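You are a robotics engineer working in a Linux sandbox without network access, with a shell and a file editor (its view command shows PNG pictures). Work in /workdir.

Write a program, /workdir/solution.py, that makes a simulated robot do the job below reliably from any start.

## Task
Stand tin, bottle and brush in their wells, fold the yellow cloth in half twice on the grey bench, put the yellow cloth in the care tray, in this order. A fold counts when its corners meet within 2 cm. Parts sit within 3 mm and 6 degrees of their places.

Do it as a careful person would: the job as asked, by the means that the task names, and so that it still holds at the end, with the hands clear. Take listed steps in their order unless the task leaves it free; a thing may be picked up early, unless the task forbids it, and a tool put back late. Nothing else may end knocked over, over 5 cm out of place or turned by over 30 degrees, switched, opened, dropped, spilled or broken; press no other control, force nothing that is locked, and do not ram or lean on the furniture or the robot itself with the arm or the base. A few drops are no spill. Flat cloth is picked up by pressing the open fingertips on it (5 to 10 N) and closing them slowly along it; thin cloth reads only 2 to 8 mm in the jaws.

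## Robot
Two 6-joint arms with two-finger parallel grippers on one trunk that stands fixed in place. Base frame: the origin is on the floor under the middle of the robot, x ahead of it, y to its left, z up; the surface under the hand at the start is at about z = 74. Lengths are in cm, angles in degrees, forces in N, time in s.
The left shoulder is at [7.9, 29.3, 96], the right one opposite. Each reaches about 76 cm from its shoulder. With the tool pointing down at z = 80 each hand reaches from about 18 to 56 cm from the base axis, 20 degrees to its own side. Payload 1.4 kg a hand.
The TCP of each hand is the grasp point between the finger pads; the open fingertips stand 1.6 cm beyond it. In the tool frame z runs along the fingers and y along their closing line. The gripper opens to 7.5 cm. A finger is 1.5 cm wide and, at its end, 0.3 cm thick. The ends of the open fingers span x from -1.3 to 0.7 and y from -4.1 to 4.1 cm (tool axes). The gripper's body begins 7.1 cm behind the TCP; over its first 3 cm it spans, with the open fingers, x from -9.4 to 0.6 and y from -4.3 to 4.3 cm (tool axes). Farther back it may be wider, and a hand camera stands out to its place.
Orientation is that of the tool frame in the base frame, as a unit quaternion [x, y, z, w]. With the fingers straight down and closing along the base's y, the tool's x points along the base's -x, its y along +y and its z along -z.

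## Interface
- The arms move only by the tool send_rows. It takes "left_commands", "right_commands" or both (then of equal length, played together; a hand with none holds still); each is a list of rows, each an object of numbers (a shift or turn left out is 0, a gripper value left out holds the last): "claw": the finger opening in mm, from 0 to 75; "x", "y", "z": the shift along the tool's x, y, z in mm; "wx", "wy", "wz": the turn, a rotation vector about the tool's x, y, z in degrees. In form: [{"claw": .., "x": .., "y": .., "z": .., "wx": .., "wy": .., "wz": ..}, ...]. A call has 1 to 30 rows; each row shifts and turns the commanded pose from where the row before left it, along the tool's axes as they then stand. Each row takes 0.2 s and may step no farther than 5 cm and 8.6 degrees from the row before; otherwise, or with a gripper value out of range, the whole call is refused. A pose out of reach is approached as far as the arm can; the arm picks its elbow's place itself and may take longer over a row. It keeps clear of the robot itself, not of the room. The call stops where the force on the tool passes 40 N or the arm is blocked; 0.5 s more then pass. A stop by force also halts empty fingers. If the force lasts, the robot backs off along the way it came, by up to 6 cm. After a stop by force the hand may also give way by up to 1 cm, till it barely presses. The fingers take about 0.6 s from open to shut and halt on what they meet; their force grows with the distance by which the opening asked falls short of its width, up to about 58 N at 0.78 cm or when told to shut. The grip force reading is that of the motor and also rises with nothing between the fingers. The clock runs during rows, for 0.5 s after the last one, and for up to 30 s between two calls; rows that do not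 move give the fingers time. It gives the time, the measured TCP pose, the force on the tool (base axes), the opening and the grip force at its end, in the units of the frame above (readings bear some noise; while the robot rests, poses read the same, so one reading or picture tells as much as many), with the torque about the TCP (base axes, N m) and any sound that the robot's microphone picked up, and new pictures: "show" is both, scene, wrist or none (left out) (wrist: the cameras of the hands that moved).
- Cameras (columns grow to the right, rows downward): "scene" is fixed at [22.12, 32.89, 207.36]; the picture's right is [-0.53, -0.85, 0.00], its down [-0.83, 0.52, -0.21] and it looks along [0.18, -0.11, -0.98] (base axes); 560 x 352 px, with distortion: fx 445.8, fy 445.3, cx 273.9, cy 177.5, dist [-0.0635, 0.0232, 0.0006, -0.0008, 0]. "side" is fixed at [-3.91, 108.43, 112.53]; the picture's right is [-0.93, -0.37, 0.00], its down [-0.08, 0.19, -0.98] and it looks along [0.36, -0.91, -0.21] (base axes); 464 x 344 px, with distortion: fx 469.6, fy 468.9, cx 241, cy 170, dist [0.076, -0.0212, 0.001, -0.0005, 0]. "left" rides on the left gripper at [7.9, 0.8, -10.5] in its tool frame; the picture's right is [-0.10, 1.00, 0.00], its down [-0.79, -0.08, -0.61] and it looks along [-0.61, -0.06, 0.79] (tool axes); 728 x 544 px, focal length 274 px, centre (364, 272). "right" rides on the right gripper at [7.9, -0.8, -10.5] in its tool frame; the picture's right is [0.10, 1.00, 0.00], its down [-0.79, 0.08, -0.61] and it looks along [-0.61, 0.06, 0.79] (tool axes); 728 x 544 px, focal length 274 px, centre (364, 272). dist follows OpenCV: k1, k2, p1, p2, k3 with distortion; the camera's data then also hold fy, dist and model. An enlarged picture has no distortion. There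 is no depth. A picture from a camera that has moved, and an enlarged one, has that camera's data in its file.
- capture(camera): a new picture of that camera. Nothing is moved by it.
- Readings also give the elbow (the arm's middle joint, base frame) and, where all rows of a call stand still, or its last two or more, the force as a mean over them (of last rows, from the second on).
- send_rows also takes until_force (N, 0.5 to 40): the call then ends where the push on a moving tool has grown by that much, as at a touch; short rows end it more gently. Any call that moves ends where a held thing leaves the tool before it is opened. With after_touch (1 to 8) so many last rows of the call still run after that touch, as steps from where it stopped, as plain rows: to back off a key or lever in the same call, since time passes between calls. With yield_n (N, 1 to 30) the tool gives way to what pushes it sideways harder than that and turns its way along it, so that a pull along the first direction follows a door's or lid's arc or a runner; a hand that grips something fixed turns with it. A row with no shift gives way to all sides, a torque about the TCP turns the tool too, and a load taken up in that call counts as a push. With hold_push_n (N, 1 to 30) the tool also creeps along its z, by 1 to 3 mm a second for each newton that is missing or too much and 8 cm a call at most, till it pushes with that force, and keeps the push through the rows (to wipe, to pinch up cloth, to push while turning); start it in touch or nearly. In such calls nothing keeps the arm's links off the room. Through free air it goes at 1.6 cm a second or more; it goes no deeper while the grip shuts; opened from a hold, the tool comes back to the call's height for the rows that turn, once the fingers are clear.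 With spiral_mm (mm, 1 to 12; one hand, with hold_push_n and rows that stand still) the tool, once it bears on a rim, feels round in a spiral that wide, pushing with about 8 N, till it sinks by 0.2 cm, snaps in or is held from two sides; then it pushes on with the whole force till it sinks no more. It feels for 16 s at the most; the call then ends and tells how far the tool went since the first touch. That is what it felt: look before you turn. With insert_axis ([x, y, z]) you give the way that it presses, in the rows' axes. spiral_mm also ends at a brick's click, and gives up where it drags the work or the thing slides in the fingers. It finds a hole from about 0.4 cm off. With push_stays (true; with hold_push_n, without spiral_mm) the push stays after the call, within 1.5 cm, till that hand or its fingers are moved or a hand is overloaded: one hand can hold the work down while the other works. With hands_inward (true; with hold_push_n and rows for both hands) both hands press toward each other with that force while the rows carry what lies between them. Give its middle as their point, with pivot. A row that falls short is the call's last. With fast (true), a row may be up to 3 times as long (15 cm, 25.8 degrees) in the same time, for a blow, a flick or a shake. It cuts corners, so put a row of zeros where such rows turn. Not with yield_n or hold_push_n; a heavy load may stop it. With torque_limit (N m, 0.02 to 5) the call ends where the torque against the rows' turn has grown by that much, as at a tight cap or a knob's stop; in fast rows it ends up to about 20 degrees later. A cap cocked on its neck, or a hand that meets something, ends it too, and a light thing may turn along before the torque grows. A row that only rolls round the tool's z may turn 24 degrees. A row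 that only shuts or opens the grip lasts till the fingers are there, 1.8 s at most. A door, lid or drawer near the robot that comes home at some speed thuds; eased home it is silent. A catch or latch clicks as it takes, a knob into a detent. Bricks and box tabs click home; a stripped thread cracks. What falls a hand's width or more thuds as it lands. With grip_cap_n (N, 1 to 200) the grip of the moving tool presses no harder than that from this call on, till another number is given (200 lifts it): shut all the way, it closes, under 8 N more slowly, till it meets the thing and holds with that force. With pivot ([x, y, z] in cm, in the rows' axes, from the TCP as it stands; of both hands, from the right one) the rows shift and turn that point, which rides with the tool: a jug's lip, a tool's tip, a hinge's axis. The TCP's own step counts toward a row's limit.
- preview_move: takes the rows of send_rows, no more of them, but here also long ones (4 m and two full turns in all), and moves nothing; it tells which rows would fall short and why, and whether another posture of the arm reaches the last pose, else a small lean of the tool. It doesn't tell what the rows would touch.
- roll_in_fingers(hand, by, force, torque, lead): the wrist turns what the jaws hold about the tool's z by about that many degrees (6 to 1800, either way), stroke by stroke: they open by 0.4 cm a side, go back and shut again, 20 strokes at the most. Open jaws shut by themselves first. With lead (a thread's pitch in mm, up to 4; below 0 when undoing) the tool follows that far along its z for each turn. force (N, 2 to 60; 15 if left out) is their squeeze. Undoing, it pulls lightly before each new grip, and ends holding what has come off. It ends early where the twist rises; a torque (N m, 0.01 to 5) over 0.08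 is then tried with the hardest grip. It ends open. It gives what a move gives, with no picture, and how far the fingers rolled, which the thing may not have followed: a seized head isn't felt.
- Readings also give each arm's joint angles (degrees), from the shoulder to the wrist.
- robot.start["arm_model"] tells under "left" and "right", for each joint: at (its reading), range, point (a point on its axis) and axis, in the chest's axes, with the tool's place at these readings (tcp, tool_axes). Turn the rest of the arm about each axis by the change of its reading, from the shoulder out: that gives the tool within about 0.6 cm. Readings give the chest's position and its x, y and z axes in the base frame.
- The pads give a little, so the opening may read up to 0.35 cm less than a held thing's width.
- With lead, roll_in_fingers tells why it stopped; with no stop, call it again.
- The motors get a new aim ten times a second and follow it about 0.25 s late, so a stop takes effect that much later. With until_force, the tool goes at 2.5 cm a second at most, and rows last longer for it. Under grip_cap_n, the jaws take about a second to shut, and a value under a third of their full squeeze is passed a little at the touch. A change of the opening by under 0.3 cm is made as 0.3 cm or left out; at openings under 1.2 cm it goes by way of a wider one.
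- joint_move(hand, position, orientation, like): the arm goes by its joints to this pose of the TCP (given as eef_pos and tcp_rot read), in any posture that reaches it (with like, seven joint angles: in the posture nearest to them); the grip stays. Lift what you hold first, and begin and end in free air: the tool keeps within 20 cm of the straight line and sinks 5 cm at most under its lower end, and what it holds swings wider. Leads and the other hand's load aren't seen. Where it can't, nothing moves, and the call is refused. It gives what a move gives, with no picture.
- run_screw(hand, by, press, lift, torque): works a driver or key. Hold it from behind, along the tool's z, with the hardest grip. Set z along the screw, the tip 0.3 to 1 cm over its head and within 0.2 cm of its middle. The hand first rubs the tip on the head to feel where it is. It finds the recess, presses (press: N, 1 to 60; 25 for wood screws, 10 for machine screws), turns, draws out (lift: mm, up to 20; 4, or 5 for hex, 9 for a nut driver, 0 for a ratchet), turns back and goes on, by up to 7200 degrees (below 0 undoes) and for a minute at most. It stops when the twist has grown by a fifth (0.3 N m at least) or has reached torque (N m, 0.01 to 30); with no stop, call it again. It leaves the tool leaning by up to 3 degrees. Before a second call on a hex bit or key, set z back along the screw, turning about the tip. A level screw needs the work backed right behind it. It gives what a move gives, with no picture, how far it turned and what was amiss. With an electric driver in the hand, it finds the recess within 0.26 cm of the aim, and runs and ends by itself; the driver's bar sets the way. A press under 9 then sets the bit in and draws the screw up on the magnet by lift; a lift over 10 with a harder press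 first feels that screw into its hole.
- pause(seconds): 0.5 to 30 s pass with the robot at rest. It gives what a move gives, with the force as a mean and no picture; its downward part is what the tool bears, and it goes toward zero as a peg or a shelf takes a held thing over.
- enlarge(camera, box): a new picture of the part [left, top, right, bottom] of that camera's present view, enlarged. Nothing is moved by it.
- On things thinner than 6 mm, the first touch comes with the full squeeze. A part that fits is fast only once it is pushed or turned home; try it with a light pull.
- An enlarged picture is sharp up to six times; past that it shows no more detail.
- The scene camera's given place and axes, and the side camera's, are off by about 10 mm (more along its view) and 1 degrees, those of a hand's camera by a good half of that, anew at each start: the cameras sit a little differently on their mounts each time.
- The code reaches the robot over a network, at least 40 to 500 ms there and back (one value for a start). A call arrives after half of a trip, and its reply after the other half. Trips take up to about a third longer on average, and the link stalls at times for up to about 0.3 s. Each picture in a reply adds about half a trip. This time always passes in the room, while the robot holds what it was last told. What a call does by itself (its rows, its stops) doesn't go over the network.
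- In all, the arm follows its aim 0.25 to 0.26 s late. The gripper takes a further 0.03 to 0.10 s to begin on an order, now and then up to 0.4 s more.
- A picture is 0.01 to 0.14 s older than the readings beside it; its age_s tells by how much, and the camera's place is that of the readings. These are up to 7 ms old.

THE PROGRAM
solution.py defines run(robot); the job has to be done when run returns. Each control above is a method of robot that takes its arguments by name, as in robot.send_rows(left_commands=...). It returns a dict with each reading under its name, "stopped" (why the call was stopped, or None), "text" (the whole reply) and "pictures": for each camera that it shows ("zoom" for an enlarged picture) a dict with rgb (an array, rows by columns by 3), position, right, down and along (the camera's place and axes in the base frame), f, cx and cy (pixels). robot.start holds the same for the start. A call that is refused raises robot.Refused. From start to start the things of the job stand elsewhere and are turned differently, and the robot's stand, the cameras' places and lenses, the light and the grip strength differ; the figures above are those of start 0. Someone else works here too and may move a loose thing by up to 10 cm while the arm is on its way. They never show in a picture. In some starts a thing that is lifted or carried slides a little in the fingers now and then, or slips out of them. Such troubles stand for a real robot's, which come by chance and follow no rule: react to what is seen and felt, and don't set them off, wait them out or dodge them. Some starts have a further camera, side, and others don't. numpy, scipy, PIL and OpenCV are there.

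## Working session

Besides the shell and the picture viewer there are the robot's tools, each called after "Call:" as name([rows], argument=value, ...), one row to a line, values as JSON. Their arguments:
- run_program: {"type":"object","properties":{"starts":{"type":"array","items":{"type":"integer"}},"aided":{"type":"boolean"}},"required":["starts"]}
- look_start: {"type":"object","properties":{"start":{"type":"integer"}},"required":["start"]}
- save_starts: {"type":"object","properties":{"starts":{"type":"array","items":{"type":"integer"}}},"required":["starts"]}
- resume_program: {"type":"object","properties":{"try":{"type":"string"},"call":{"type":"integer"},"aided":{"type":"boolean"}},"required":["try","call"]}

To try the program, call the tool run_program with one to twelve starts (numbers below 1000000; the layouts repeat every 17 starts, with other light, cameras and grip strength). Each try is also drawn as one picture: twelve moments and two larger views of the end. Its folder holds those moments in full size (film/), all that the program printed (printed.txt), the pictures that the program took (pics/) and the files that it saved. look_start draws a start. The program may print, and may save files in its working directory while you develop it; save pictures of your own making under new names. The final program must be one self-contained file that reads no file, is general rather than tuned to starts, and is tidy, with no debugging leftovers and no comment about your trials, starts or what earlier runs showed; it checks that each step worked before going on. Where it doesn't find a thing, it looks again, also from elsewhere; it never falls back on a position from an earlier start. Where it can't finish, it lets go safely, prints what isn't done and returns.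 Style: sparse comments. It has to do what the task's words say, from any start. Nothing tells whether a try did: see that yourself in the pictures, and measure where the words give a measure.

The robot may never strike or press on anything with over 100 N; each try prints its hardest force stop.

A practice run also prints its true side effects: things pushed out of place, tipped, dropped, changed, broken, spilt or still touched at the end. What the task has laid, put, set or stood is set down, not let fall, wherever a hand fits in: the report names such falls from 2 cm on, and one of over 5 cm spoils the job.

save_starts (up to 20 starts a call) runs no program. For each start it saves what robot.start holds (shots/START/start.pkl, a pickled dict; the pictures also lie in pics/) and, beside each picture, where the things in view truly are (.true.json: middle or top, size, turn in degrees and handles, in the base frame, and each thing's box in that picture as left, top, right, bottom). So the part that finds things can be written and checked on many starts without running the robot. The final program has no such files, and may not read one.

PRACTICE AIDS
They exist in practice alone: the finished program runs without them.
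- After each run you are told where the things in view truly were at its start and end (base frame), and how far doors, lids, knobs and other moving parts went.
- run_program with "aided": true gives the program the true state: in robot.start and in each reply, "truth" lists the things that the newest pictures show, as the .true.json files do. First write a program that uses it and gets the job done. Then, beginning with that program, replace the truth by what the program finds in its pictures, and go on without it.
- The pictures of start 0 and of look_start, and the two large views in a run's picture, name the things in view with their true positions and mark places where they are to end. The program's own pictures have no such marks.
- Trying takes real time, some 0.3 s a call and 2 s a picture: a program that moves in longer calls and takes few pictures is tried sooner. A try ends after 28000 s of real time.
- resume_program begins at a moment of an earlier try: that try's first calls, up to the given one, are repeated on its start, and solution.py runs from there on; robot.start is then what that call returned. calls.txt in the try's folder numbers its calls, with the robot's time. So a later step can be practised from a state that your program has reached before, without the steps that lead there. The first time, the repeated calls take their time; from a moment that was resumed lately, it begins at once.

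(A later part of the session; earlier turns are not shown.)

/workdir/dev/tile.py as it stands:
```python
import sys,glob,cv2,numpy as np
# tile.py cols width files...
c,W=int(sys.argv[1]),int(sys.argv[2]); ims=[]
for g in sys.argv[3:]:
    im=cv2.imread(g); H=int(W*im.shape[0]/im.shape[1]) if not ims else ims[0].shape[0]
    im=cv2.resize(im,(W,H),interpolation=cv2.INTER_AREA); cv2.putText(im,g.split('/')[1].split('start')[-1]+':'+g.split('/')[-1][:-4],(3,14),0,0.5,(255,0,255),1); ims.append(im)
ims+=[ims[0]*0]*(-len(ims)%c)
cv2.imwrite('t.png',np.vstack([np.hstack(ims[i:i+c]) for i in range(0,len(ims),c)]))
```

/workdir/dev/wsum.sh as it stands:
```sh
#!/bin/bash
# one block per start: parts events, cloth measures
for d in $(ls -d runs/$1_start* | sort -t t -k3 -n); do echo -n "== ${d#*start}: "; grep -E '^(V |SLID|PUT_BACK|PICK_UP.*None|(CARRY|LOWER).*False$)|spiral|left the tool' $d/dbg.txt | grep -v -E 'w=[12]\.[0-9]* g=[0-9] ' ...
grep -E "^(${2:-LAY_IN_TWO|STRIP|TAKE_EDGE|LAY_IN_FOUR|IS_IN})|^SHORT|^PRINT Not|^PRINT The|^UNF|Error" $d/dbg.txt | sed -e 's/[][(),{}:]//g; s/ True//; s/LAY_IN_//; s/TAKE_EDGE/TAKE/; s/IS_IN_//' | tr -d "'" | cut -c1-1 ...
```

Call:
run_program(starts=[0,1,2,3,4,5,6,7,8,9,10,11], aided=true)

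```text
start 0: the program ran to its end; ended at 261 s after 201 calls; force stops 0; side effects: none; picture: runs/046_start0/film.png
truly, at the start (base frame, cm): green wax tin middle [28.4, 0.7, 75.2], turned -108.0 degrees; wooden polishing brush middle [29.3, -17.4, 75.4], turned 47.0 degrees; leather cream bottle middle [30.2, -25.4, 77.4], turned -87.0 degrees; yellow cloth middle [41.6, 27.6, 74.1], its own corners [[28.5, 45.5, 74.1], [23.9, 15.6, 74.1], [53.9, 10.4, 74.1], [58.4, 40.3, 74.1]], 100% lying open; grey bench top [63.8, 0.3, 74.0], turned -90.0 degrees; care tray top [47.5, -7.0, 74.6], turned -90.0 degrees; wooden care tray middle [47.5, -14.2, 75.2], turned -90.0 degrees
truly, at the end (base frame, cm): green wax tin middle [28.4, 0.7, 75.2], turned -108.0 degrees; wooden polishing brush middle [29.3, -17.4, 75.4], turned 47.0 degrees; leather cream bottle middle [30.2, -25.4, 77.4], turned -87.0 degrees; yellow cloth middle [49.2, -7.3, 75.2], its own corners [[39.6, -3.5, 74.8], [44.1, 0.5, 74.7], [42.1, 0.5, 74.7], [43.1, 0.4, 75.0]], 28% lying open; grey bench top [63.8, 0.3, 74.0], turned -90.0 degrees; care tray top [47.5, -7.0, 74.6], turned -90.0 degrees; wooden care tray middle [47.5, -14.2, 75.2], turned -90.0 degrees

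start 1: the program ran to its end; ended at 288 s after 206 calls; force stops 0; side effects: none; picture: runs/046_start1/film.png
truly, at the start (base frame, cm): green wax tin middle [38.7, -9.0, 75.2], turned -86.0 degrees; wooden polishing brush middle [40.3, -30.0, 75.4], turned 2.0 degrees; leather cream bottle middle [38.3, -39.3, 77.4], turned -66.0 degrees; yellow cloth middle [53.2, 15.3, 74.1], its own corners [[37.3, 30.7, 74.1], [37.8, 0.5, 74.1], [68.2, 0.4, 74.1], [67.6, 30.7, 74.1]], 100% lying open; grey bench top [73.7, -9.7, 74.0], turned -90.0 degrees; care tray top [57.5, -17.0, 74.6], turned -90.0 degrees; wooden care tray middle [57.5, -24.2, 75.2], turned -90.0 degrees
truly, at the end (base frame, cm): green wax tin middle [38.7, -9.0, 75.2], turned -86.0 degrees; wooden polishing brush middle [40.3, -30.0, 75.4], turned 2.0 degrees; leather cream bottle middle [38.3, -39.3, 77.4], turned -66.0 degrees; yellow cloth middle [59.2, -18.4, 75.4], its own corners [[53.1, -11.6, 75.2], [54.2, -11.4, 74.7], [52.8, -10.2, 74.7], [53.1, -10.7, 74.9]], 26% lying open; grey bench top [73.7, -9.7, 74.0], turned -90.0 degrees; care tray top [57.5, -17.0, 74.6], turned -90.0 degrees; glue brush middle [14.2, 70.6, 76.3], turned -170.0 degrees; white charger middle [27.7, 81.8, 86.6], turned -90.0 degrees; glue-caked board middle [-8.3, 79.6, 77.0], turned -179.0 degrees; wooden care tray middle [57.5, -24.2, 75.2], turned -90.0 degrees

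start 2: the program ran to its end; ended at 397 s after 265 calls; force stops 0; side effects: none; picture: runs/046_start2/film.png
truly, at the start (base frame, cm): green wax tin middle [35.9, -5.9, 75.2], turned -87.0 degrees; wooden polishing brush middle [34.9, -18.1, 75.4], turned 150.0 degrees; leather cream bottle middle [33.8, -34.1, 77.4], turned -108.0 degrees; yellow cloth middle [53.1, 21.5, 74.1], its own corners [[38.0, 37.8, 74.1], [36.9, 7.5, 74.1], [67.3, 5.8, 74.1], [68.4, 36.1, 74.1]], 100% lying open; grey bench top [68.7, -4.7, 74.0], turned -90.0 degrees; care tray top [52.5, -12.0, 74.6], turned -90.0 degrees; wooden care tray middle [52.5, -19.2, 75.2], turned -90.0 degrees
truly, at the end (base frame, cm): green wax tin middle [35.9, -5.9, 75.2], turned -87.0 degrees; wooden polishing brush middle [34.9, -18.1, 75.4], turned 150.0 degrees; leather cream bottle middle [33.8, -34.1, 77.4], turned -108.0 degrees; yellow cloth middle [39.4, 12.8, 74.7], its own corners [[32.0, 19.6, 74.4], [33.6, 19.7, 74.1], [31.7, 19.9, 74.1], [32.5, 20.4, 74.3]], 28% lying open; grey bench top [68.7, -4.7, 74.0], turned -90.0 degrees; care tray top [52.2, -12.3, 74.6], turned -89.0 degrees; glue brush middle [9.2, 75.6, 76.3], turned -170.0 degrees; white charger middle [22.7, 86.8, 86.6], turned -90.0 degrees; wooden care tray middle [52.3, -19.5, 75.2], turned -89.0 degrees
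truly, parts that move: brown mailer right front ear turns from 90 (shut) to 0 (open) degrees: -0 at the start, -0 to -0 on the way, -0 at the end; brown mailer front wall turns from 90 (shut) to 0 (open) degrees: 0 at the start, 0 to 0 on the way, 0 at the end; brown mailer right outer wall turns from 90 (shut) to 0 (open) degrees: -0 at the start, -0 to -0 on the way, -0 at the end
  return _methods._mean(a, axis=axis, dtype=dtype,
  ret = ret.dtype.type(ret / rcount)

start 3: the program ran to its end; ended at 299 s after 199 calls; force stops 0; side effects: none; picture: runs/046_start3/film.png
truly, at the start (base frame, cm): green wax tin middle [37.1, -15.5, 75.2], turned -101.0 degrees; wooden polishing brush middle [39.1, -28.6, 75.4], turned -126.0 degrees; leather cream bottle middle [42.6, -36.1, 77.4], turned -73.0 degrees; yellow cloth middle [54.0, 18.8, 74.1], its own corners [[37.0, 33.1, 74.1], [39.7, 2.9, 74.1], [70.0, 5.0, 74.1], [67.3, 35.2, 74.1]], 100% lying open; grey bench top [73.7, -9.7, 74.0], turned -90.0 degrees; care tray top [57.5, -17.0, 74.6], turned -90.0 degrees; wooden care tray middle [57.5, -24.2, 75.2], turned -90.0 degrees
truly, at the end (base frame, cm): green wax tin middle [37.1, -15.5, 75.2], turned -101.0 degrees; wooden polishing brush middle [39.1, -28.6, 75.4], turned -126.0 degrees; leather cream bottle middle [42.6, -36.1, 77.4], turned -73.0 degrees; yellow cloth middle [57.9, -17.5, 75.3], its own corners [[49.8, -11.3, 75.5], [52.2, -10.6, 74.7], [50.9, -9.0, 74.9], [51.5, -10.5, 75.0]], 28% lying open; grey bench top [73.7, -9.7, 74.0], turned -90.0 degrees; care tray top [57.5, -17.0, 74.6], turned -90.0 degrees; glue brush middle [14.2, 70.6, 76.3], turned -170.0 degrees; white charger middle [27.7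, 81.8, 86.6], turned -90.0 degrees; crusted glue pot middle [-8.1, 79.6, 81.3], turned 180.0 degrees; glue-caked board middle [-8.3, 79.6, 77.0], turned -179.0 degrees; wooden care tray middle [57.5, -24.2, 75.2], turned -90.0 degrees
  return _methods._mean(a, axis=axis, dtype=dtype,
  ret = ret.dtype.type(ret / rcount)

start 4: the program ran to its end; ended at 308 s after 196 calls; force stops 0; side effects: none; picture: runs/046_start4/film.png
truly, at the start (base frame, cm): green wax tin middle [39.8, -11.7, 75.2], turned -80.0 degrees; wooden polishing brush middle [40.3, -25.4, 75.4], turned -136.0 degrees; leather cream bottle middle [42.4, -36.7, 77.4], turned -73.0 degrees; yellow cloth middle [53.2, 19.4, 74.1], its own corners [[37.5, 35.1, 74.1], [37.6, 4.8, 74.1], [67.9, 4.3, 74.1], [67.9, 34.5, 74.1]], 100% lying open; grey bench top [73.7, -9.7, 74.0], turned -90.0 degrees; care tray top [57.5, -17.0, 74.6], turned -90.0 degrees; wooden care tray middle [57.5, -24.2, 75.2], turned -90.0 degrees
truly, at the end (base frame, cm): green wax tin middle [39.8, -11.7, 75.2], turned -80.0 degrees; wooden polishing brush middle [40.3, -25.4, 75.4], turned -136.0 degrees; leather cream bottle middle [42.4, -36.7, 77.4], turned -73.0 degrees; yellow cloth middle [59.0, -17.2, 75.1], its own corners [[52.2, -9.6, 74.7], [55.8, -8.7, 74.7], [53.8, -8.3, 74.7], [52.9, -8.2, 74.7]], 29% lying open; grey bench top [73.7, -9.7, 74.0], turned -90.0 degrees; care tray top [57.5, -17.0, 74.6], turned -90.0 degrees; glue brush middle [14.2, 70.6, 76.3], turned -170.0 degrees; white charger middle [27.7, 81.8, 86.6], turned -90.0 degrees; crusted glue pot middle [-8.1, 79.6, 81.3], turned 180.0 degrees; wooden care tray middle [57.5, -24.2, 75.2], turned -90.0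 degrees; glue-caked board middle [-8.3, 79.6, 77.0], turned -179.0 degrees

start 5: the program ran to its end; ended at 255 s after 196 calls; force stops 0; side effects: none; picture: runs/046_start5/film.png
truly, at the start (base frame, cm): green wax tin middle [39.3, -16.3, 75.2], turned -105.0 degrees; wooden polishing brush middle [40.0, -29.9, 75.4], turned 47.0 degrees; leather cream bottle middle [40.9, -39.4, 77.4], turned -84.0 degrees; yellow cloth middle [54.2, 11.4, 74.1], its own corners [[38.5, 27.0, 74.1], [38.6, -3.2, 74.1], [69.0, -3.7, 74.1], [68.9, 26.6, 74.1]], 100% lying open; grey bench top [73.7, -9.7, 74.0], turned -90.0 degrees; care tray top [57.5, -17.0, 74.6], turned -90.0 degrees
truly, at the end (base frame, cm): green wax tin middle [39.3, -16.3, 75.2], turned -105.0 degrees; wooden polishing brush middle [40.0, -29.9, 75.4], turned 47.0 degrees; leather cream bottle middle [40.9, -39.4, 77.4], turned -84.0 degrees; yellow cloth middle [56.9, -17.9, 75.1], its own corners [[48.0, -12.9, 74.7], [51.5, -10.4, 74.8], [49.0, -10.8, 74.8], [48.8, -11.6, 74.8]], 29% lying open; grey bench top [73.7, -9.7, 74.0], turned -90.0 degrees; care tray top [57.5, -17.0, 74.6], turned -90.0 degrees; glue brush middle [14.2, 70.6, 76.3], turned -170.0 degrees; white charger middle [27.7, 81.8, 86.6], turned -90.0 degrees; crusted glue pot middle [-8.1, 79.6, 81.3], turned 180.0 degrees; glue-caked board middle [-8.3, 79.6, 77.0], turned -179.0 degrees
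  return _methods._mean(a, axis=axis, dtype=dtype,
  ret = ret.dtype.type(ret / rcount)

start 6: the program ran to its end; ended at 290 s after 195 calls; force stops 0; side effects: none; picture: runs/046_start6/film.png
truly, at the start (base frame, cm): green wax tin middle [35.3, -5.2, 75.2], turned -113.0 degrees; wooden polishing brush middle [34.1, -18.5, 75.4], turned -114.0 degrees; leather cream bottle middle [36.0, -28.0, 77.4], turned -86.0 degrees; yellow cloth middle [53.0, 25.0, 74.1], its own corners [[33.6, 35.8, 74.1], [42.0, 6.7, 74.1], [71.3, 14.5, 74.1], [63.0, 43.6, 74.1]], 100% lying open; grey bench top [68.8, 0.3, 74.0], turned -90.0 degrees; care tray top [52.5, -7.0, 74.6], turned -90.0 degrees; wooden care tray middle [52.5, -14.2, 75.2], turned -90.0 degrees
truly, at the end (base frame, cm): green wax tin middle [35.3, -5.2, 75.2], turned -113.0 degrees; wooden polishing brush middle [34.1, -18.5, 75.4], turned -114.0 degrees; leather cream bottle middle [36.0, -28.0, 77.4], turned -86.0 degrees; yellow cloth middle [52.6, -7.7, 75.1], its own corners [[44.5, -1.8, 75.0], [47.4, -0.8, 74.7], [44.9, -0.8, 74.7], [44.1, -0.7, 74.9]], 29% lying open; grey bench top [68.8, 0.3, 74.0], turned -90.0 degrees; care tray top [52.5, -7.0, 74.6], turned -90.0 degrees
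  return _methods._mean(a, axis=axis, dtype=dtype,
  ret = ret.dtype.type(ret / rcount)

start 7: the program ran to its end; ended at 263 s after 200 calls; force stops 0; side effects: none; picture: runs/046_start7/film.png
truly, at the start (base frame, cm): green wax tin middle [39.6, -16.5, 75.2], turned -90.0 degrees; wooden polishing brush middle [39.1, -28.1, 75.4], turned 129.0 degrees; leather cream bottle middle [39.2, -36.9, 77.4], turned -101.0 degrees; yellow cloth middle [55.9, 14.1, 74.1], its own corners [[36.8, 25.4, 74.1], [44.4, -3.9, 74.1], [74.0, 3.2, 74.1], [66.4, 32.5, 74.1]], 100% lying open; grey bench top [73.7, -9.7, 74.0], turned -90.0 degrees; care tray top [57.5, -17.0, 74.6], turned -90.0 degrees
truly, at the end (base frame, cm): green wax tin middle [39.6, -16.5, 75.2], turned -90.0 degrees; wooden polishing brush middle [39.1, -28.1, 75.4], turned 129.0 degrees; leather cream bottle middle [39.2, -36.9, 77.4], turned -101.0 degrees; yellow cloth middle [58.5, -17.7, 75.2], its own corners [[51.0, -10.5, 74.9], [53.4, -10.7, 74.7], [51.8, -10.1, 74.7], [51.1, -10.1, 74.7]], 28% lying open; grey bench top [73.7, -9.7, 74.0], turned -90.0 degrees; care tray top [57.5, -17.0, 74.6], turned -90.0 degrees; glue brush middle [14.2, 70.6, 76.3], turned -170.0 degrees; white charger middle [27.7, 81.8, 86.6], turned -90.0 degrees; crusted glue pot middle [-8.1, 79.6, 81.3], turned 180.0 degrees; glue-caked board middle [-8.3, 79.6, 77.0], turned -179.0 degrees; wooden care tray middle [57.5, -24.2, 75.2], turned -90.0 degrees

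start 8: the program ran to its end; ended at 317 s after 202 calls; force stops 0; side effects: none; picture: runs/046_start8/film.png
truly, at the start (base frame, cm): green wax tin middle [38.9, -13.2, 75.2], turned -73.0 degrees; wooden polishing brush middle [37.7, -28.7, 75.4], turned -7.0 degrees; leather cream bottle middle [41.9, -38.1, 77.4], turned -104.0 degrees; yellow cloth middle [50.4, 15.3, 74.1], its own corners [[33.3, 29.5, 74.1], [36.2, -0.6, 74.1], [66.5, 1.6, 74.1], [63.7, 31.7, 74.1]], 100% lying open; grey bench top [73.7, -9.7, 74.0], turned -90.0 degrees; care tray top [57.5, -17.0, 74.6], turned -90.0 degrees; wooden care tray middle [57.5, -24.2, 75.2], turned -90.0 degrees
truly, at the end (base frame, cm): green wax tin middle [38.9, -13.2, 75.2], turned -73.0 degrees; wooden polishing brush middle [37.7, -28.7, 75.4], turned -7.0 degrees; leather cream bottle middle [41.9, -38.1, 77.4], turned -104.0 degrees; yellow cloth middle [59.7, -18.9, 75.1], its own corners [[51.7, -12.3, 75.0], [53.9, -11.5, 74.7], [52.4, -11.5, 74.7], [52.2, -11.7, 74.8]], 28% lying open; grey bench top [73.7, -9.7, 74.0], turned -90.0 degrees; care tray top [57.5, -17.0, 74.6], turned -90.0 degrees
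  return _methods._mean(a, axis=axis, dtype=dtype,
  ret = ret.dtype.type(ret / rcount)

start 9: the program ran to its end; ended at 307 s after 190 calls; force stops 0; side effects: none; picture: runs/046_start9/film.png
truly, at the start (base frame, cm): green wax tin middle [27.8, -16.7, 75.2], turned -108.0 degrees; wooden polishing brush middle [30.3, -30.4, 75.4], turned 147.0 degrees; leather cream bottle middle [28.3, -40.7, 77.4], turned -88.0 degrees; yellow cloth middle [46.8, 11.5, 74.1], its own corners [[34.3, 29.8, 74.1], [28.7, 0.1, 74.1], [58.5, -6.1, 74.1], [64.0, 23.6, 74.1]], 100% lying open; grey bench top [63.7, -14.7, 74.0], turned -90.0 degrees; care tray top [47.5, -22.0, 74.6], turned -90.0 degrees; wooden care tray middle [47.5, -29.2, 75.2], turned -90.0 degrees
truly, at the end (base frame, cm): green wax tin middle [27.8, -16.7, 75.2], turned -108.0 degrees; wooden polishing brush middle [30.3, -30.4, 75.4], turned 147.0 degrees; leather cream bottle middle [28.3, -40.7, 77.4], turned -88.0 degrees; yellow cloth middle [48.7, -22.2, 75.1], its own corners [[41.5, -15.1, 75.0], [43.3, -15.0, 74.7], [41.6, -14.6, 74.7], [40.9, -15.0, 74.8]], 29% lying open; grey bench top [63.7, -14.7, 74.0], turned -90.0 degrees; care tray top [47.5, -22.0, 74.6], turned -90.0 degrees; glue brush middle [4.2, 65.6, 76.3], turned -170.0 degrees; wooden care tray middle [47.5, -29.2, 75.2], turned -90.0 degrees; crusted glue pot middle [-18.1, 74.6, 81.3], turned 180.0 degrees; thread spool middle [15.4, 93.3, 79.6], turned 180.0 degrees; glue-caked board middle [-18.3, 74.6, 77.0], turned -179.0 degrees
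  return _methods._mean(a, axis=axis, dtype=dtype,
  ret = ret.dtype.type(ret / rcount)

start 10: the program ran to its end; ended at 300 s after 201 calls; force stops 0; side effects: none; picture: runs/046_start10/film.png
truly, at the start (base frame, cm): green wax tin middle [32.2, -11.1, 75.2], turned -94.0 degrees; wooden polishing brush middle [33.9, -24.1, 75.4], turned 65.0 degrees; leather cream bottle middle [33.9, -32.2, 77.4], turned -118.0 degrees; yellow cloth middle [47.7, 21.5, 74.1], its own corners [[38.1, 41.4, 74.1], [28.2, 12.8, 74.1], [56.7, 2.4, 74.1], [66.6, 31.0, 74.1]], 100% lying open; grey bench top [68.7, -4.7, 74.0], turned -90.0 degrees; care tray top [52.5, -12.0, 74.6], turned -90.0 degrees; wooden care tray middle [52.5, -19.2, 75.2], turned -90.0 degrees
truly, at the end (base frame, cm): green wax tin middle [32.2, -11.1, 75.2], turned -94.0 degrees; wooden polishing brush middle [33.9, -24.1, 75.4], turned 65.0 degrees; leather cream bottle middle [33.9, -32.2, 77.4], turned -118.0 degrees; yellow cloth middle [52.1, -12.8, 75.1], its own corners [[43.7, -7.6, 75.0], [45.8, -6.0, 74.7], [43.6, -6.2, 74.7], [43.0, -7.2, 74.7]], 29% lying open; grey bench top [68.7, -4.7, 74.0], turned -90.0 degrees; care tray top [52.5, -12.0, 74.6], turned -90.0 degrees; wooden care tray middle [52.5, -19.2, 75.2], turned -90.0 degrees
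truly, parts that move: brown mailer front wall turns from 90 (shut) to 0 (open) degrees: 0 at the start, 0 to 0 on the way, 0 at the end
  return _methods._mean(a, axis=axis, dtype=dtype,
  ret = ret.dtype.type(ret / rcount)

start 11: the program ran to its end; ended at 322 s after 215 calls; force stops 0; side effects: none; picture: runs/046_start11/film.png
truly, at the start (base frame, cm): green wax tin middle [40.8, -14.8, 75.2], turned -110.0 degrees; wooden polishing brush middle [39.9, -28.7, 75.4], turned -38.0 degrees; leather cream bottle middle [39.5, -38.2, 77.4], turned -64.0 degrees; yellow cloth middle [56.2, 13.7, 74.1], its own corners [[39.7, 28.5, 74.1], [41.4, -1.7, 74.1], [71.8, -0.5, 74.1], [70.0, 29.7, 74.1]], 100% lying open; grey bench top [73.7, -9.7, 74.0], turned -90.0 degrees; care tray top [57.5, -17.0, 74.6], turned -90.0 degrees; wooden care tray middle [57.5, -24.2, 75.2], turned -90.0 degrees
truly, at the end (base frame, cm): green wax tin middle [40.8, -14.8, 75.2], turned -110.0 degrees; wooden polishing brush middle [39.9, -28.7, 75.4], turned -38.0 degrees; leather cream bottle middle [39.5, -38.2, 77.4], turned -64.0 degrees; yellow cloth middle [58.5, -15.8, 74.7], its own corners [[50.9, -9.2, 74.4], [53.1, -8.6, 74.1], [51.7, -8.3, 74.1], [51.1, -8.4, 74.1]], 26% lying open; grey bench top [73.7, -9.7, 74.0], turned -90.0 degrees; care tray top [60.6, -32.9, 74.6], turned -91.0 degrees; glue brush middle [14.2, 70.6, 76.3], turned -170.0 degrees; white charger middle [27.7, 81.8, 86.6], turned -90.0 degrees; crusted glue pot middle [-8.1, 79.6, 81.3], turned 180.0 degrees; glue-caked board middle [-8.3, 79.6, 77.0], turned -179.0 degrees; wooden care tray middle [60.5, -40.1, 75.2], turned -91.0 degrees
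```

```bash
cd /workdir && dev/wsum.sh 046
```

```text
== 0: V EXTRA=0 LOW=1.0 HEM={4.0, 3.6} END_INSET=4.5 THICK=0.5 PIN=False|
TWO 1.2 -0.6 0.4 3.6 0.2 0.2
STRIP far 14.8 15.5 15.4 near -0.4 -0.9 -0.1 Bdrag 0.5 -0.8
TAKE 0.43 from tip -0.6 -4.1 1.4 -2.3 -3.1 0.2
FOUR hT 0.0 0.0 0.3 hB -0.8 0.4 0.0 fT 0.3 2.1 0.0 max 2.1 dir -87
SHORT clock 238.8
TAKE 0.36 hT 2.4 -0.9 0.0 hB -0.1 0.7 0.3 fT 0.4 2.1 0.0 max 3.6
TRAY hT 4.0 -2.5 0.1 hB 0.1 1.0 0.3 fT -0.0 2.0 0.0 max 6.0 at -5.3 13.7 0.8
== 1: V EXTRA=1.5 LOW=1.0 HEM={4.0, 3.6} END_INSET=4.5 THICK=0.15 PIN=False|
TWO 2.2 0.1 0.1 2.9 0.6 0.2
STRIP far 14.8 15.2 14.9 near -0.5 -1.0 -0.2 Bdrag -0.2 -0.6
TAKE 0.29 from tip -0.5 -2.1 0.4 -0.5 -3.1 1.3
FOUR hT 1.1 1.2 1.2 hB 0.5 0.3 0.5 fT 1.2 1.4 0.0 max 2.0 dir -83
TAKE 0.36 hT 1.0 1.2 0.7 hB 0.3 0.4 0.4 fT 1.1 1.4 0.0 max 1.7
TRAY False hT 1.4 0.3 0.5 hB 0.5 0.3 0.2 fT 1.2 1.4 0.0 max 1.8 at -4.2 13.2 0.9
PRINT Not done put the cloth in the tray the cloth does not lie within the tray.
== 2: V EXTRA=3 LOW=1.0 HEM={4.0, 3.6} END_INSET=4.5 THICK=0.4 PIN=True|
TWO 1.2 -0.5 0.4 3.7 -0.1 0.2
STRIP far 14.5 nan 14.9 near -0.5 -1.1 -0.3 Bdrag 0.4 -0.5
TAKE 0.62 from tip -1.1 -4.2 1.9 -2.5 -2.9 0.9
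FOUR hT 0.3 0.4 0.4 hB -0.4 0.9 0.2 fT 0.3 1.9 0.0 max 1.9 dir -89
SHORT clock 271.9
SHORT clock 272.9
SHORT clock 278.1
SHORT clock 280.0
SHORT clock 287.5
SHORT clock 289.4
SHORT clock 310.4
SHORT clock 312.0
TAKE False 3.79 hT 0.3 0.4 0.4 hB -0.4 0.9 0.2 fT 0.3 1.9 0.0 max 1.9
SHORT clock 347.3
SHORT clock 372.4
TAKE False 3.82 hT 0.3 0.3 0.3 hB -0.5 0.8 0.2 fT 0.2 1.9 0.0 max 1.9
SHORT clock 385.4
PRINT Not done put the cloth in the tray the cloth was not seen lying as it should.
== 3: V EXTRA=1.5 LOW=1.8 HEM={4.2, 3.8} END_INSET=4.5 THICK=0.5 PIN=False|
TWO 1.8 0.2 0.4 0.9 0.4 1.1
STRIP far 14.8 nan 13.0 near -0.6 -0.5 -0.2 Bdrag -0.1 0.0
TAKE 0.31 from tip -0.4 -3.0 1.7 -1.3 -3.4 0.1
FOUR hT -0.1 1.4 0.5 hB 0.4 0.7 0.2 fT 1.8 1.4 -0.2 max 2.3 dir -91
TAKE 0.34 hT -0.3 1.0 0.4 hB 0.5 0.9 0.2 fT 1.3 1.9 -0.2 max 2.3
TRAY hT 2.3 -1.1 0.6 hB 1.5 0.6 0.1 fT 1.6 1.3 -0.2 max 2.6 at -6.4 13.8 1.0
== 4: V EXTRA=0 LOW=1.0 HEM={4.0, 3.6} END_INSET=6 THICK=0.15 PIN=False|
TWO 2.6 -0.1 0.1 2.7 0.2 0.3
STRIP far 14.2 15.0 14.9 near -0.5 -0.9 -0.2 Bdrag -0.6 -0.3
TAKE 0.53 from tip -2.4 -2.8 1.9 -3.8 -3.6 -1.6
FOUR hT 0.7 -0.6 0.3 hB -0.2 -0.6 0.1 fT 0.1 2.3 0.0 max 3.0 dir -91
TAKE 0.83 hT 0.8 -1.0 0.2 hB -0.2 -0.9 0.1 fT 0.1 2.2 0.0 max 3.3
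TRAY hT 1.3 -1.6 0.0 hB -0.1 -0.9 0.0 fT 0.4 2.0 0.0 max 3.7 at -3.8 15.5 0.7
== 5: V EXTRA=1.5 LOW=1.0 HEM={4.0, 3.6} END_INSET=6 THICK=0.4 PIN=True|
TWO 1.7 -0.0 0.3 2.5 0.6 0.3
STRIP far 14.8 nan 15.0 near -0.6 -1.1 -0.2 Bdrag 0.7 -0.7
TAKE 0.29 from tip -2.6 -3.5 2.3 -2.4 -3.6 2.1
FOUR hT 0.7 -0.0 0.2 hB 0.2 0.5 0.2 fT 0.4 2.3 0.0 max 2.3 dir -87
SHORT clock 203.0
SHORT clock 203.8
SHORT clock 204.6
SHORT clock 208.1
SHORT clock 210.1
SHORT clock 210.8
SHORT clock 211.6
SHORT clock 212.4
SHORT clock 213.1
SHORT clock 213.9
SHORT clock 218.4
SHORT clock 229.4
TAKE 0.32 hT 1.3 -0.9 0.0 hB 0.4 -0.0 0.2 fT 0.3 2.3 0.0 max 3.3
TRAY hT 2.1 -1.0 -0.1 hB 0.8 -0.2 0.0 fT -0.4 2.5 0.0 max 4.3 at -8.2 12.8 0.8
== 6: V EXTRA=3 LOW=1.0 HEM={4.0, 3.6} END_INSET=6 THICK=0.5 PIN=False|
TWO 1.7 -0.2 0.5 3.2 0.2 0.5
STRIP far 14.9 nan 15.5 near -0.4 -0.9 -0.2 Bdrag 0.6 -1.6
TAKE 0.41 from tip -2.2 -4.0 1.9 -3.2 -2.9 -1.8
FOUR hT 0.4 -0.0 2.7 hB -0.1 1.7 0.1 fT 0.3 2.6 0.0 max 3.8 dir -86
TAKE 0.31 hT 0.3 -0.0 0.4 hB -0.5 -0.4 0.2 fT 0.1 2.6 0.0 max 3.0
TRAY hT 1.0 -0.4 0.3 hB -0.1 -0.8 0.2 fT 0.0 2.5 0.0 max 3.3 at -7.3 13.2 0.8
== 7: V EXTRA=1.5 LOW=1.8 HEM={4.2, 3.8} END_INSET=6 THICK=0.15 PIN=False|
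TWO 1.4 -0.3 0.2 2.1 0.5 0.6
STRIP far 14.8 15.3 15.1 near -0.3 -0.8 -0.0 Bdrag 0.0 -0.3
TAKE 0.31 from tip -2.2 -4.2 1.0 -3.3 -3.6 -0.3
FOUR hT -0.2 -0.0 0.6 hB -0.1 -0.2 0.1 fT 1.0 1.5 0.0 max 2.0 dir -90
TAKE 0.31 hT 0.4 -0.5 0.3 hB 0.1 -0.5 0.1 fT 0.8 1.6 0.0 max 2.2
TRAY hT 0.4 -0.8 0.2 hB 0.0 -0.7 0.0 fT 0.6 1.6 0.0 max 2.4 at -5.7 13.8 0.8
== 8: V EXTRA=0 LOW=1.0 HEM={4.0, 3.6} END_INSET=7 THICK=0.4 PIN=True|
TWO 2.0 -0.1 0.2 2.3 0.2 0.4
STRIP far 14.7 nan 15.2 near -0.2 -0.7 0.1 Bdrag -0.5 -0.3
TAKE 0.34 from tip -3.3 -4.6 1.0 -3.7 -4.9 -0.8
FOUR hT 0.6 -0.0 0.4 hB 0.1 -0.6 0.1 fT 0.6 1.8 0.0 max 2.4 dir -95
SHORT clock 282.9
TAKE 0.31 hT 1.0 -1.4 1.2 hB 0.3 -1.1 0.5 fT 0.5 1.7 -0.1 max 3.5
TRAY hT 0.8 -0.7 0.3 hB 0.2 -0.2 0.1 fT -0.0 1.5 0.0 max 2.4 at -5.0 12.4 0.8
== 9: V EXTRA=1.5 LOW=1.0 HEM={4.0, 3.6} END_INSET=7 THICK=0.5 PIN=False|
TWO 1.6 -0.1 0.3 2.3 0.7 0.4
STRIP far 14.4 nan 14.6 near -0.8 -1.3 -0.5 Bdrag 0.5 -0.3
TAKE 0.42 from tip -3.2 -4.2 0.6 -3.2 -3.4 -2.5
FOUR hT -0.2 0.1 0.2 hB -0.2 -0.5 0.1 fT 1.0 1.6 0.0 max 2.4 dir -93
TAKE 0.99 hT 0.2 -0.1 0.3 hB 0.2 -0.7 0.0 fT 0.7 1.8 0.0 max 2.5
TRAY hT 0.5 -0.1 0.3 hB 0.4 -0.7 0.1 fT 0.4 1.7 0.0 max 2.4 at -5.7 14.3 0.8
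== 10: V EXTRA=3 LOW=1.0 HEM={4.0, 3.6} END_INSET=7 THICK=0.15 PIN=False|
TWO 1.4 -0.3 0.4 3.4 0.1 0.2
STRIP far 14.6 nan 15.1 near -0.4 -0.9 -0.2 Bdrag 0.7 -1.2
TAKE 0.46 from tip -3.5 -4.9 1.3 -4.0 -4.6 -1.3
FOUR hT 0.5 -0.3 0.3 hB -0.1 0.0 0.2 fT 0.2 2.3 0.0 max 2.6 dir -84
TAKE 0.3 hT 0.8 -0.5 0.2 hB 0.4 -0.4 0.0 fT 0.1 2.4 0.0 max 3.0
TRAY hT 1.4 0.1 0.3 hB 1.0 -0.6 0.0 fT -0.2 2.2 0.0 max 3.0 at -8.5 12.4 0.8
== 11: V EXTRA=1.5 LOW=1.8 HEM={4.2, 3.8} END_INSET=7 THICK=0.4 PIN=True|
TWO 1.1 -0.8 0.5 1.9 0.7 1.7
STRIP far 14.2 14.7 14.4 near -0.7 -1.2 -0.4 Bdrag 0.1 -0.1
TAKE 0.44 from tip -3.0 -5.8 0.8 -3.6 -5.0 -0.3
FOUR hT 0.7 -0.8 0.4 hB -0.1 -0.6 0.1 fT 0.4 1.4 0.0 max 2.3 dir -91
SHORT clock 294.3
TAKE 0.33 hT 0.9 -1.0 0.2 hB 0.1 -0.9 0.0 fT 0.2 1.4 0.0 max 2.5
TRAY hT 0.9 -0.8 0.3 hB 0.1 -0.6 0.0 fT 0.3 1.4 0.0 max 2.3 at -5.8 15.6 0.2
```

```bash
cd /workdir && grep -B3 -A28 -m1 'SHORT' runs/046_start11/dbg.txt | cut -c1-260; echo; grep -A22 -m1 'SHORT' runs/046_start0/dbg.txt | grep -v -E '^(left|right|chest)' | cut -c1-260; echo;  grep -A22 -m2 'SHORT' runs/046_start2/dbg.txt | grep -v -E '^(left|right|chest)' | cut -c1-260
```

```text
  #195 send_rows t=288.0 real=5.8 {'right_commands': 3} r p=[46.56, 1.53, 75.69] F=[-4.8, -5.7, 6.7] T=[0.05, -0.05, 0.0] w=1.36 g=6 
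  #196 send_rows t=289.4 real=4.2 {'right_commands': 4, 'grip_cap_n': 200} r p=[46.53, 1.57, 75.73] F=[-5.2, -5.8, 7.8] T=[0.08, -0.04, 0.01] w=0.62 g=16 
  #197 send_rows t=293.4 real=14.0 {'left_commands': 16} l p=[40.88, 10.98, 85.67] F=[0.0, 0.2, -1.0] T=[-0.09, -0.03, 0.02] w=0.00 g=46 
SHORT clock: 294.3
left_eef_pos: [40.91, 10.98, 85.72]
left_tcp_rot: [-0.028, 0.999, -0.013, 0.02]
left_ft_force: [0.3, -0.4, -1.1]
left_ft_torque: [-0.03, -0.01, 0.0]
left_grip_width: 0.0
left_gripper_force: 45.7
left_joint angles: [25.4, 37.7, 0.0, 82.1, 57.4, 89.7, 28.5]
left_elbow: [22.41, 22.2, 116.9]
right_eef_pos: [47.21, 2.57, 77.56]
right_tcp_rot: [0.056, 0.996, 0.06, 0.018]
right_ft_force: [-1.4, -0.8, 1.0]
right_ft_torque: [0.04, 0.0, 0.03]
right_grip_width: 0.33
right_gripper_force: 58.8
right_joint angles: [33.9, 82.2, 0.0, 17.0, 75.0, 85.8, 40.5]
right_elbow: [29.39, -14.32, 99.6]
right hand out of reach, approached as far as the arm can: row 1 (row 1: the arm can't take that pose from this posture; short by 1.0 cm and 0.0 degrees)
right joints allow a turn about the tool's z of: [70.0, 0.0]
chest position: [-0.0, -0.0, 96.0]
chest axes: [[1.0, 0.0, 0.0], [0.0, 1.0, 0.0], [0.0, 0.0, 1.0]]
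  #198 send_rows t=294.3 real=4.1 {'right_commands': 7} r p=[47.21, 2.57, 77.56] F=[-1.4, -0.8, 1.0] T=[0.04, 0.0, 0.03] w=0.33 g=59 
  #199 enlarge t=294.3 real=2.5 {'camera': 'right', 'box': [224, 90, 504, 300]} 
TAKE_EDGE (True, 0.33, ('hT', [0.9, -1.0, 0.2], 'hB', [0.1, -0.9, 0.0], 'fT', [0.2, 1.4, 0.0], 'max 2.5'))
  #200 send_rows t=295.7 real=3.8 {'right_commands': 2} r p=[46.81, 1.36, 78.04] F=[4.8, 3.7, -1.1] T=[0.0, 0.02, -0.04] w=0.31 g=59 
  #201 send_rows t=302.4 real=23.0 {'right_commands': 30} r p=[58.22, -20.04, 77.83] F=[-0.3, 3.1, 10.6] T=[0.0, 0.07, -0.09] w=0.33 g=59 
  #202 send_rows t=303.4 real=3.0 {'right_commands': 1} r p=[58.22, -20.04, 77.83] F=[-0.6, 4.0, 10.6] T=[-0.04, 0.08, -0.13] w=0.33 g=59 
  #203 send_rows t=304.7 real=4.1 {'right_commands': 3} r p=[58.68, -21.83, 77.88] F=[1.6, 2.4, 6.0] T=[0.08, 0.02, -0.05] w=0.33 g=60 
  #204 send_rows t=306.0 real=3.7 {'right_commands': 3} r p=[58.7, -21.74, 77.82] F=[-3.5, 0.9, 9.4] T=[0.04, -0.01, -0.12] w=0.33 g=59 

SHORT clock: 238.8
  #186 send_rows t=238.8 real=3.7 {'right_commands': 7} r p=[36.93, 10.86, 75.99] F=[1.9, 1.4, -1.7] T=[0.0, 0.07, 0.02] w=0.36 g=6 
  #187 enlarge t=238.8 real=1.2 {'camera': 'right', 'box': [224, 90, 504, 300]} 

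SHORT clock: 271.9
  #177 send_rows t=271.9 real=0.9 {'left_commands': 7} l p=[34.67, 16.36, 85.57] F=[0.8, 0.0, 1.6] T=[0.0, 0.06, -0.01] w=0.00 g=42 
SHORT clock: 272.9
  #178 send_rows t=272.9 real=0.7 {'left_commands': 4} l p=[34.96, 16.22, 85.51] F=[-0.3, -0.5, 1.6] T=[-0.02, 0.07, 0.0] w=0.00 g=42 
  #179 send_rows t=274.3 real=1.0 {'left_commands': 3} l p=[34.6, 16.49, 84.93] F=[0.1, 0.0, 1.9] T=[-0.04, 0.05, -0.02] w=0.00 g=42 
```

```bash
cd /workdir && for s in 0 2 5 8; do echo == $s; grep -E 'hand .*row|row .*hand' runs/046_start$s/dbg.txt | grep -v '^  #' | cut -c1-330 | head -3; done; grep -A20 -m1 SHORT runs/046_start0/dbg.txt | grep -E 'right_joint|right_eef|allow'; grep -B12 -m1 SHORT runs/046_start0/dbg.txt | cut -c1-170 | tail -6; python3 dev/tile.py 4 400 $(for s in 1 0 3 6; do ls runs/046_start$s/pics/*_right.png | tail -2; ls runs/046_start$s/pics/*_zoom.png | tail -2;  done)
```

```text
== 0
right hand out of reach, approached as far as the arm can: row 2 (row 2: the arm can't take that pose from this posture; short by 0.9 cm and 0.0 degrees)
== 2
left hand out of reach, approached as far as the arm can: row 2 (row 2: the arm would meet the other arm; short by 0.9 cm and 0.0 degrees)
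left hand out of reach, approached as far as the arm can: row 1 (row 1: the arm would meet the other arm; short by 2.3 cm and 0.0 degrees)
left hand out of reach, approached as far as the arm can: row 1 (row 1: the arm would meet the other arm; short by 0.4 cm and 1.0 degrees)
== 5
left hand out of reach, approached as far as the arm can: row 2 (row 2: the arm would meet the other arm; short by 0.4 cm and 0.0 degrees)
left hand out of reach, approached as far as the arm can: row 1 (row 1: the arm would meet the other arm; short by 2.2 cm and 0.0 degrees)
left hand out of reach, approached as far as the arm can: row 1 (row 1: the arm would meet the other arm; short by 1.3 cm and 1.0 degrees)
== 8
left hand out of reach, approached as far as the arm can: row 1 (row 1: the arm would meet the other arm; short by 3.3 cm and 2.0 degrees)
right_eef_pos: [36.93, 10.86, 75.99]
right_joint angles: [48.3, 83.9, 0.0, 17.3, 78.1, 88.0, 53.2]
right joints allow a turn about the tool's z of: [60.0, 0.0]
  #181 send_rows t=232.6 real=2.6 {'right_commands': 3} r p=[37.28, 9.77, 76.2] F=[1.4, 1.4, 6.8] T=[-0.17, -0.01, 0.04] w=4.08 g=0 
  #182 send_rows t=233.8 real=2.7 {'right_commands': 3} r p=[37.23, 9.73, 76.16] F=[2.9, 3.2, 9.0] T=[-0.22, 0.03, 0.02] w=4.08 g=0 
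  #183 send_rows t=235.3 real=5.4 {'right_commands': 5} r p=[37.6, 10.27, 76.11] F=[-2.7, -4.3, 7.0] T=[0.06, 0.0, 0.03] w=2.33 g=0 
  #184 send_rows t=236.5 real=3.2 {'right_commands': 3} r p=[37.54, 11.02, 76.11] F=[-1.1, -3.2, 5.6] T=[-0.01, 0.02, 0.03] w=1.32 g=6 
  #185 send_rows t=237.8 real=5.1 {'right_commands': 4, 'grip_cap_n': 200} r p=[37.36, 11.35, 76.1] F=[-2.4, -5.2, 6.9] T=[0.09, 0.0, 0.03] w=0.46 g=11 
SHORT clock: 238.8
```

View /workdir/t.png

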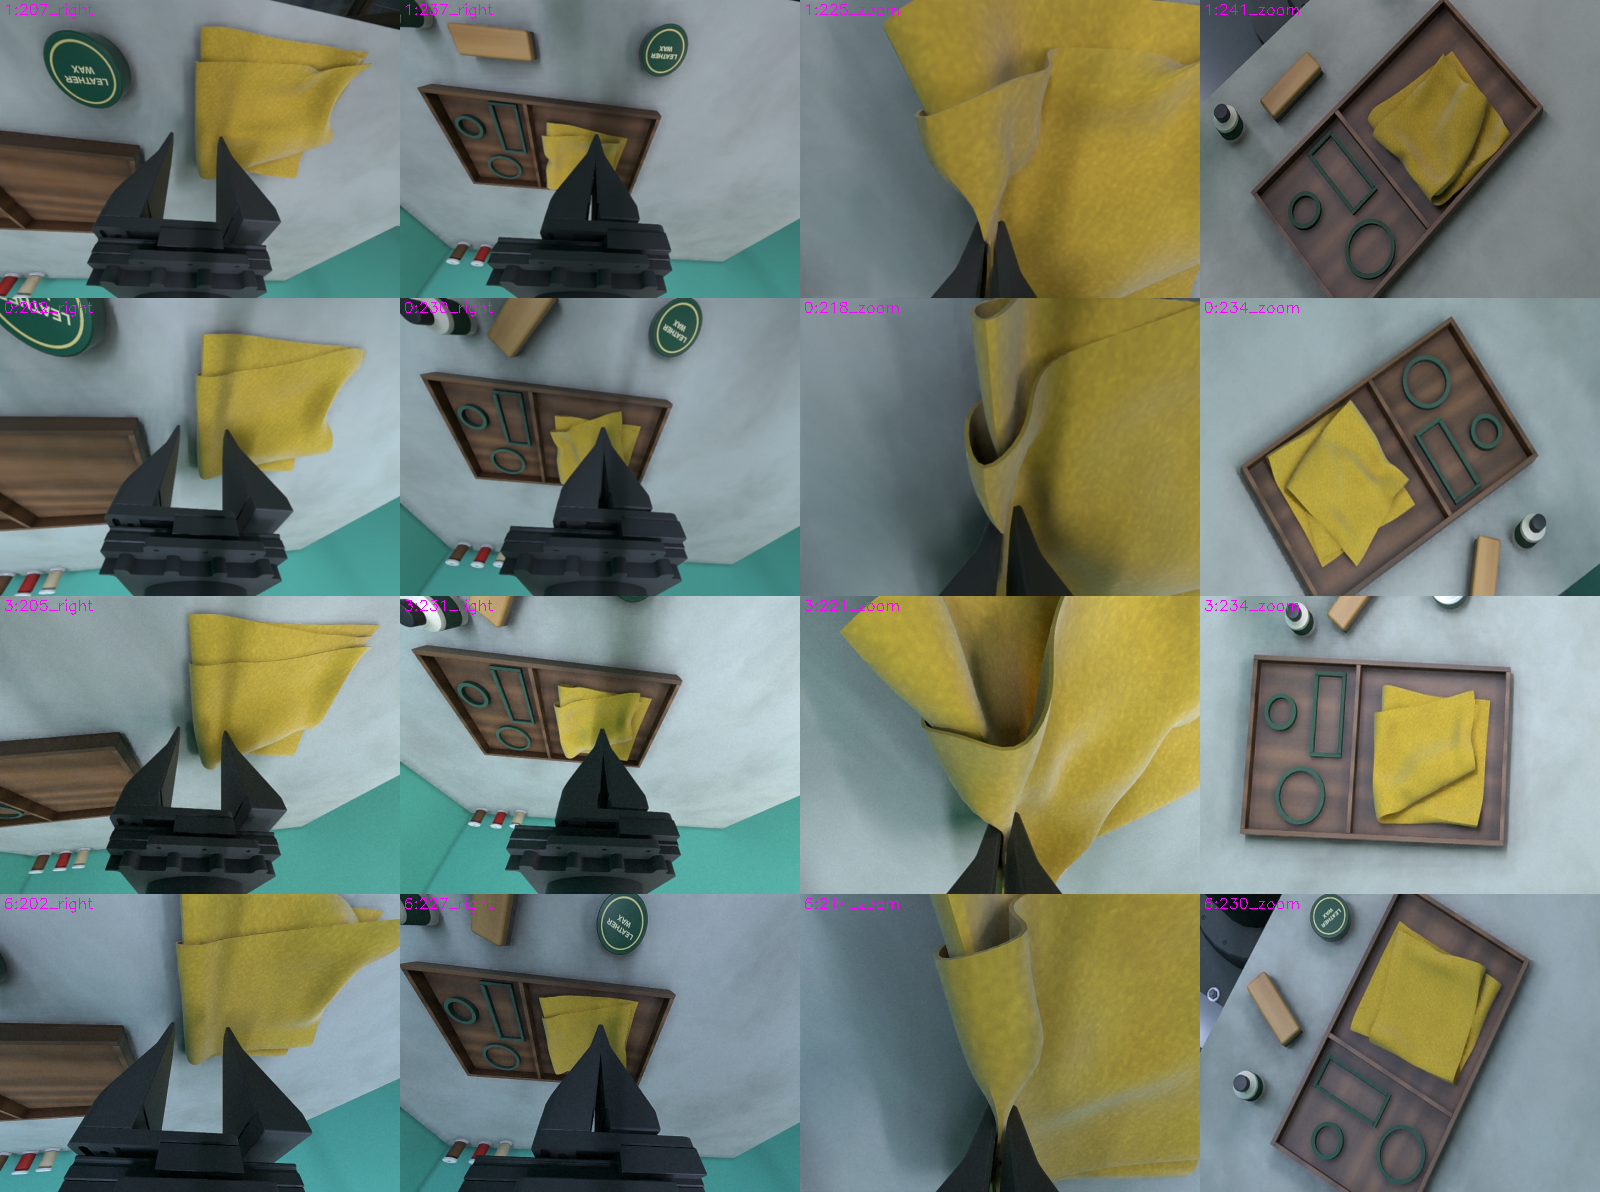

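```bash
cd /workdir && cat > dev/after2.py <<'E'
import sys,glob,re,subprocess
# after2.py run starts tag:offset,... cols width : zoom pictures by their order in the log
run,starts,spec,cols,w=sys.argv[1:6]; fs=[]
for s in starts.split(','):
    d=f'runs/{run}_start{s}'; z=sorted(glob.glob(d+'/pics/*_zoom.png')); n=0; at={}
    for l in open(d+'/dbg.txt'):
        if ' enlarge ' in l: n+=1
        elif not l.startswith(' '): at.setdefault(l.split(' ')[0],[]).append(n-1)
    for t in spec.split(','):
        t,k,o=(t.split(':')+['0','0'])[:3]
        try: fs.append(z[at[t][int(k)]+int(o)])
        except Exception: fs.append(z[0])
subprocess.run(['python3','dev/tile.py',cols,w]+fs)
E
python3 dev/after2.py 046 0,1,4,6,7,10 LAY_IN_TWO,TAKE_EDGE,LAY_IN_FOUR:0:-1 3 480
```

```text
(no output)
```

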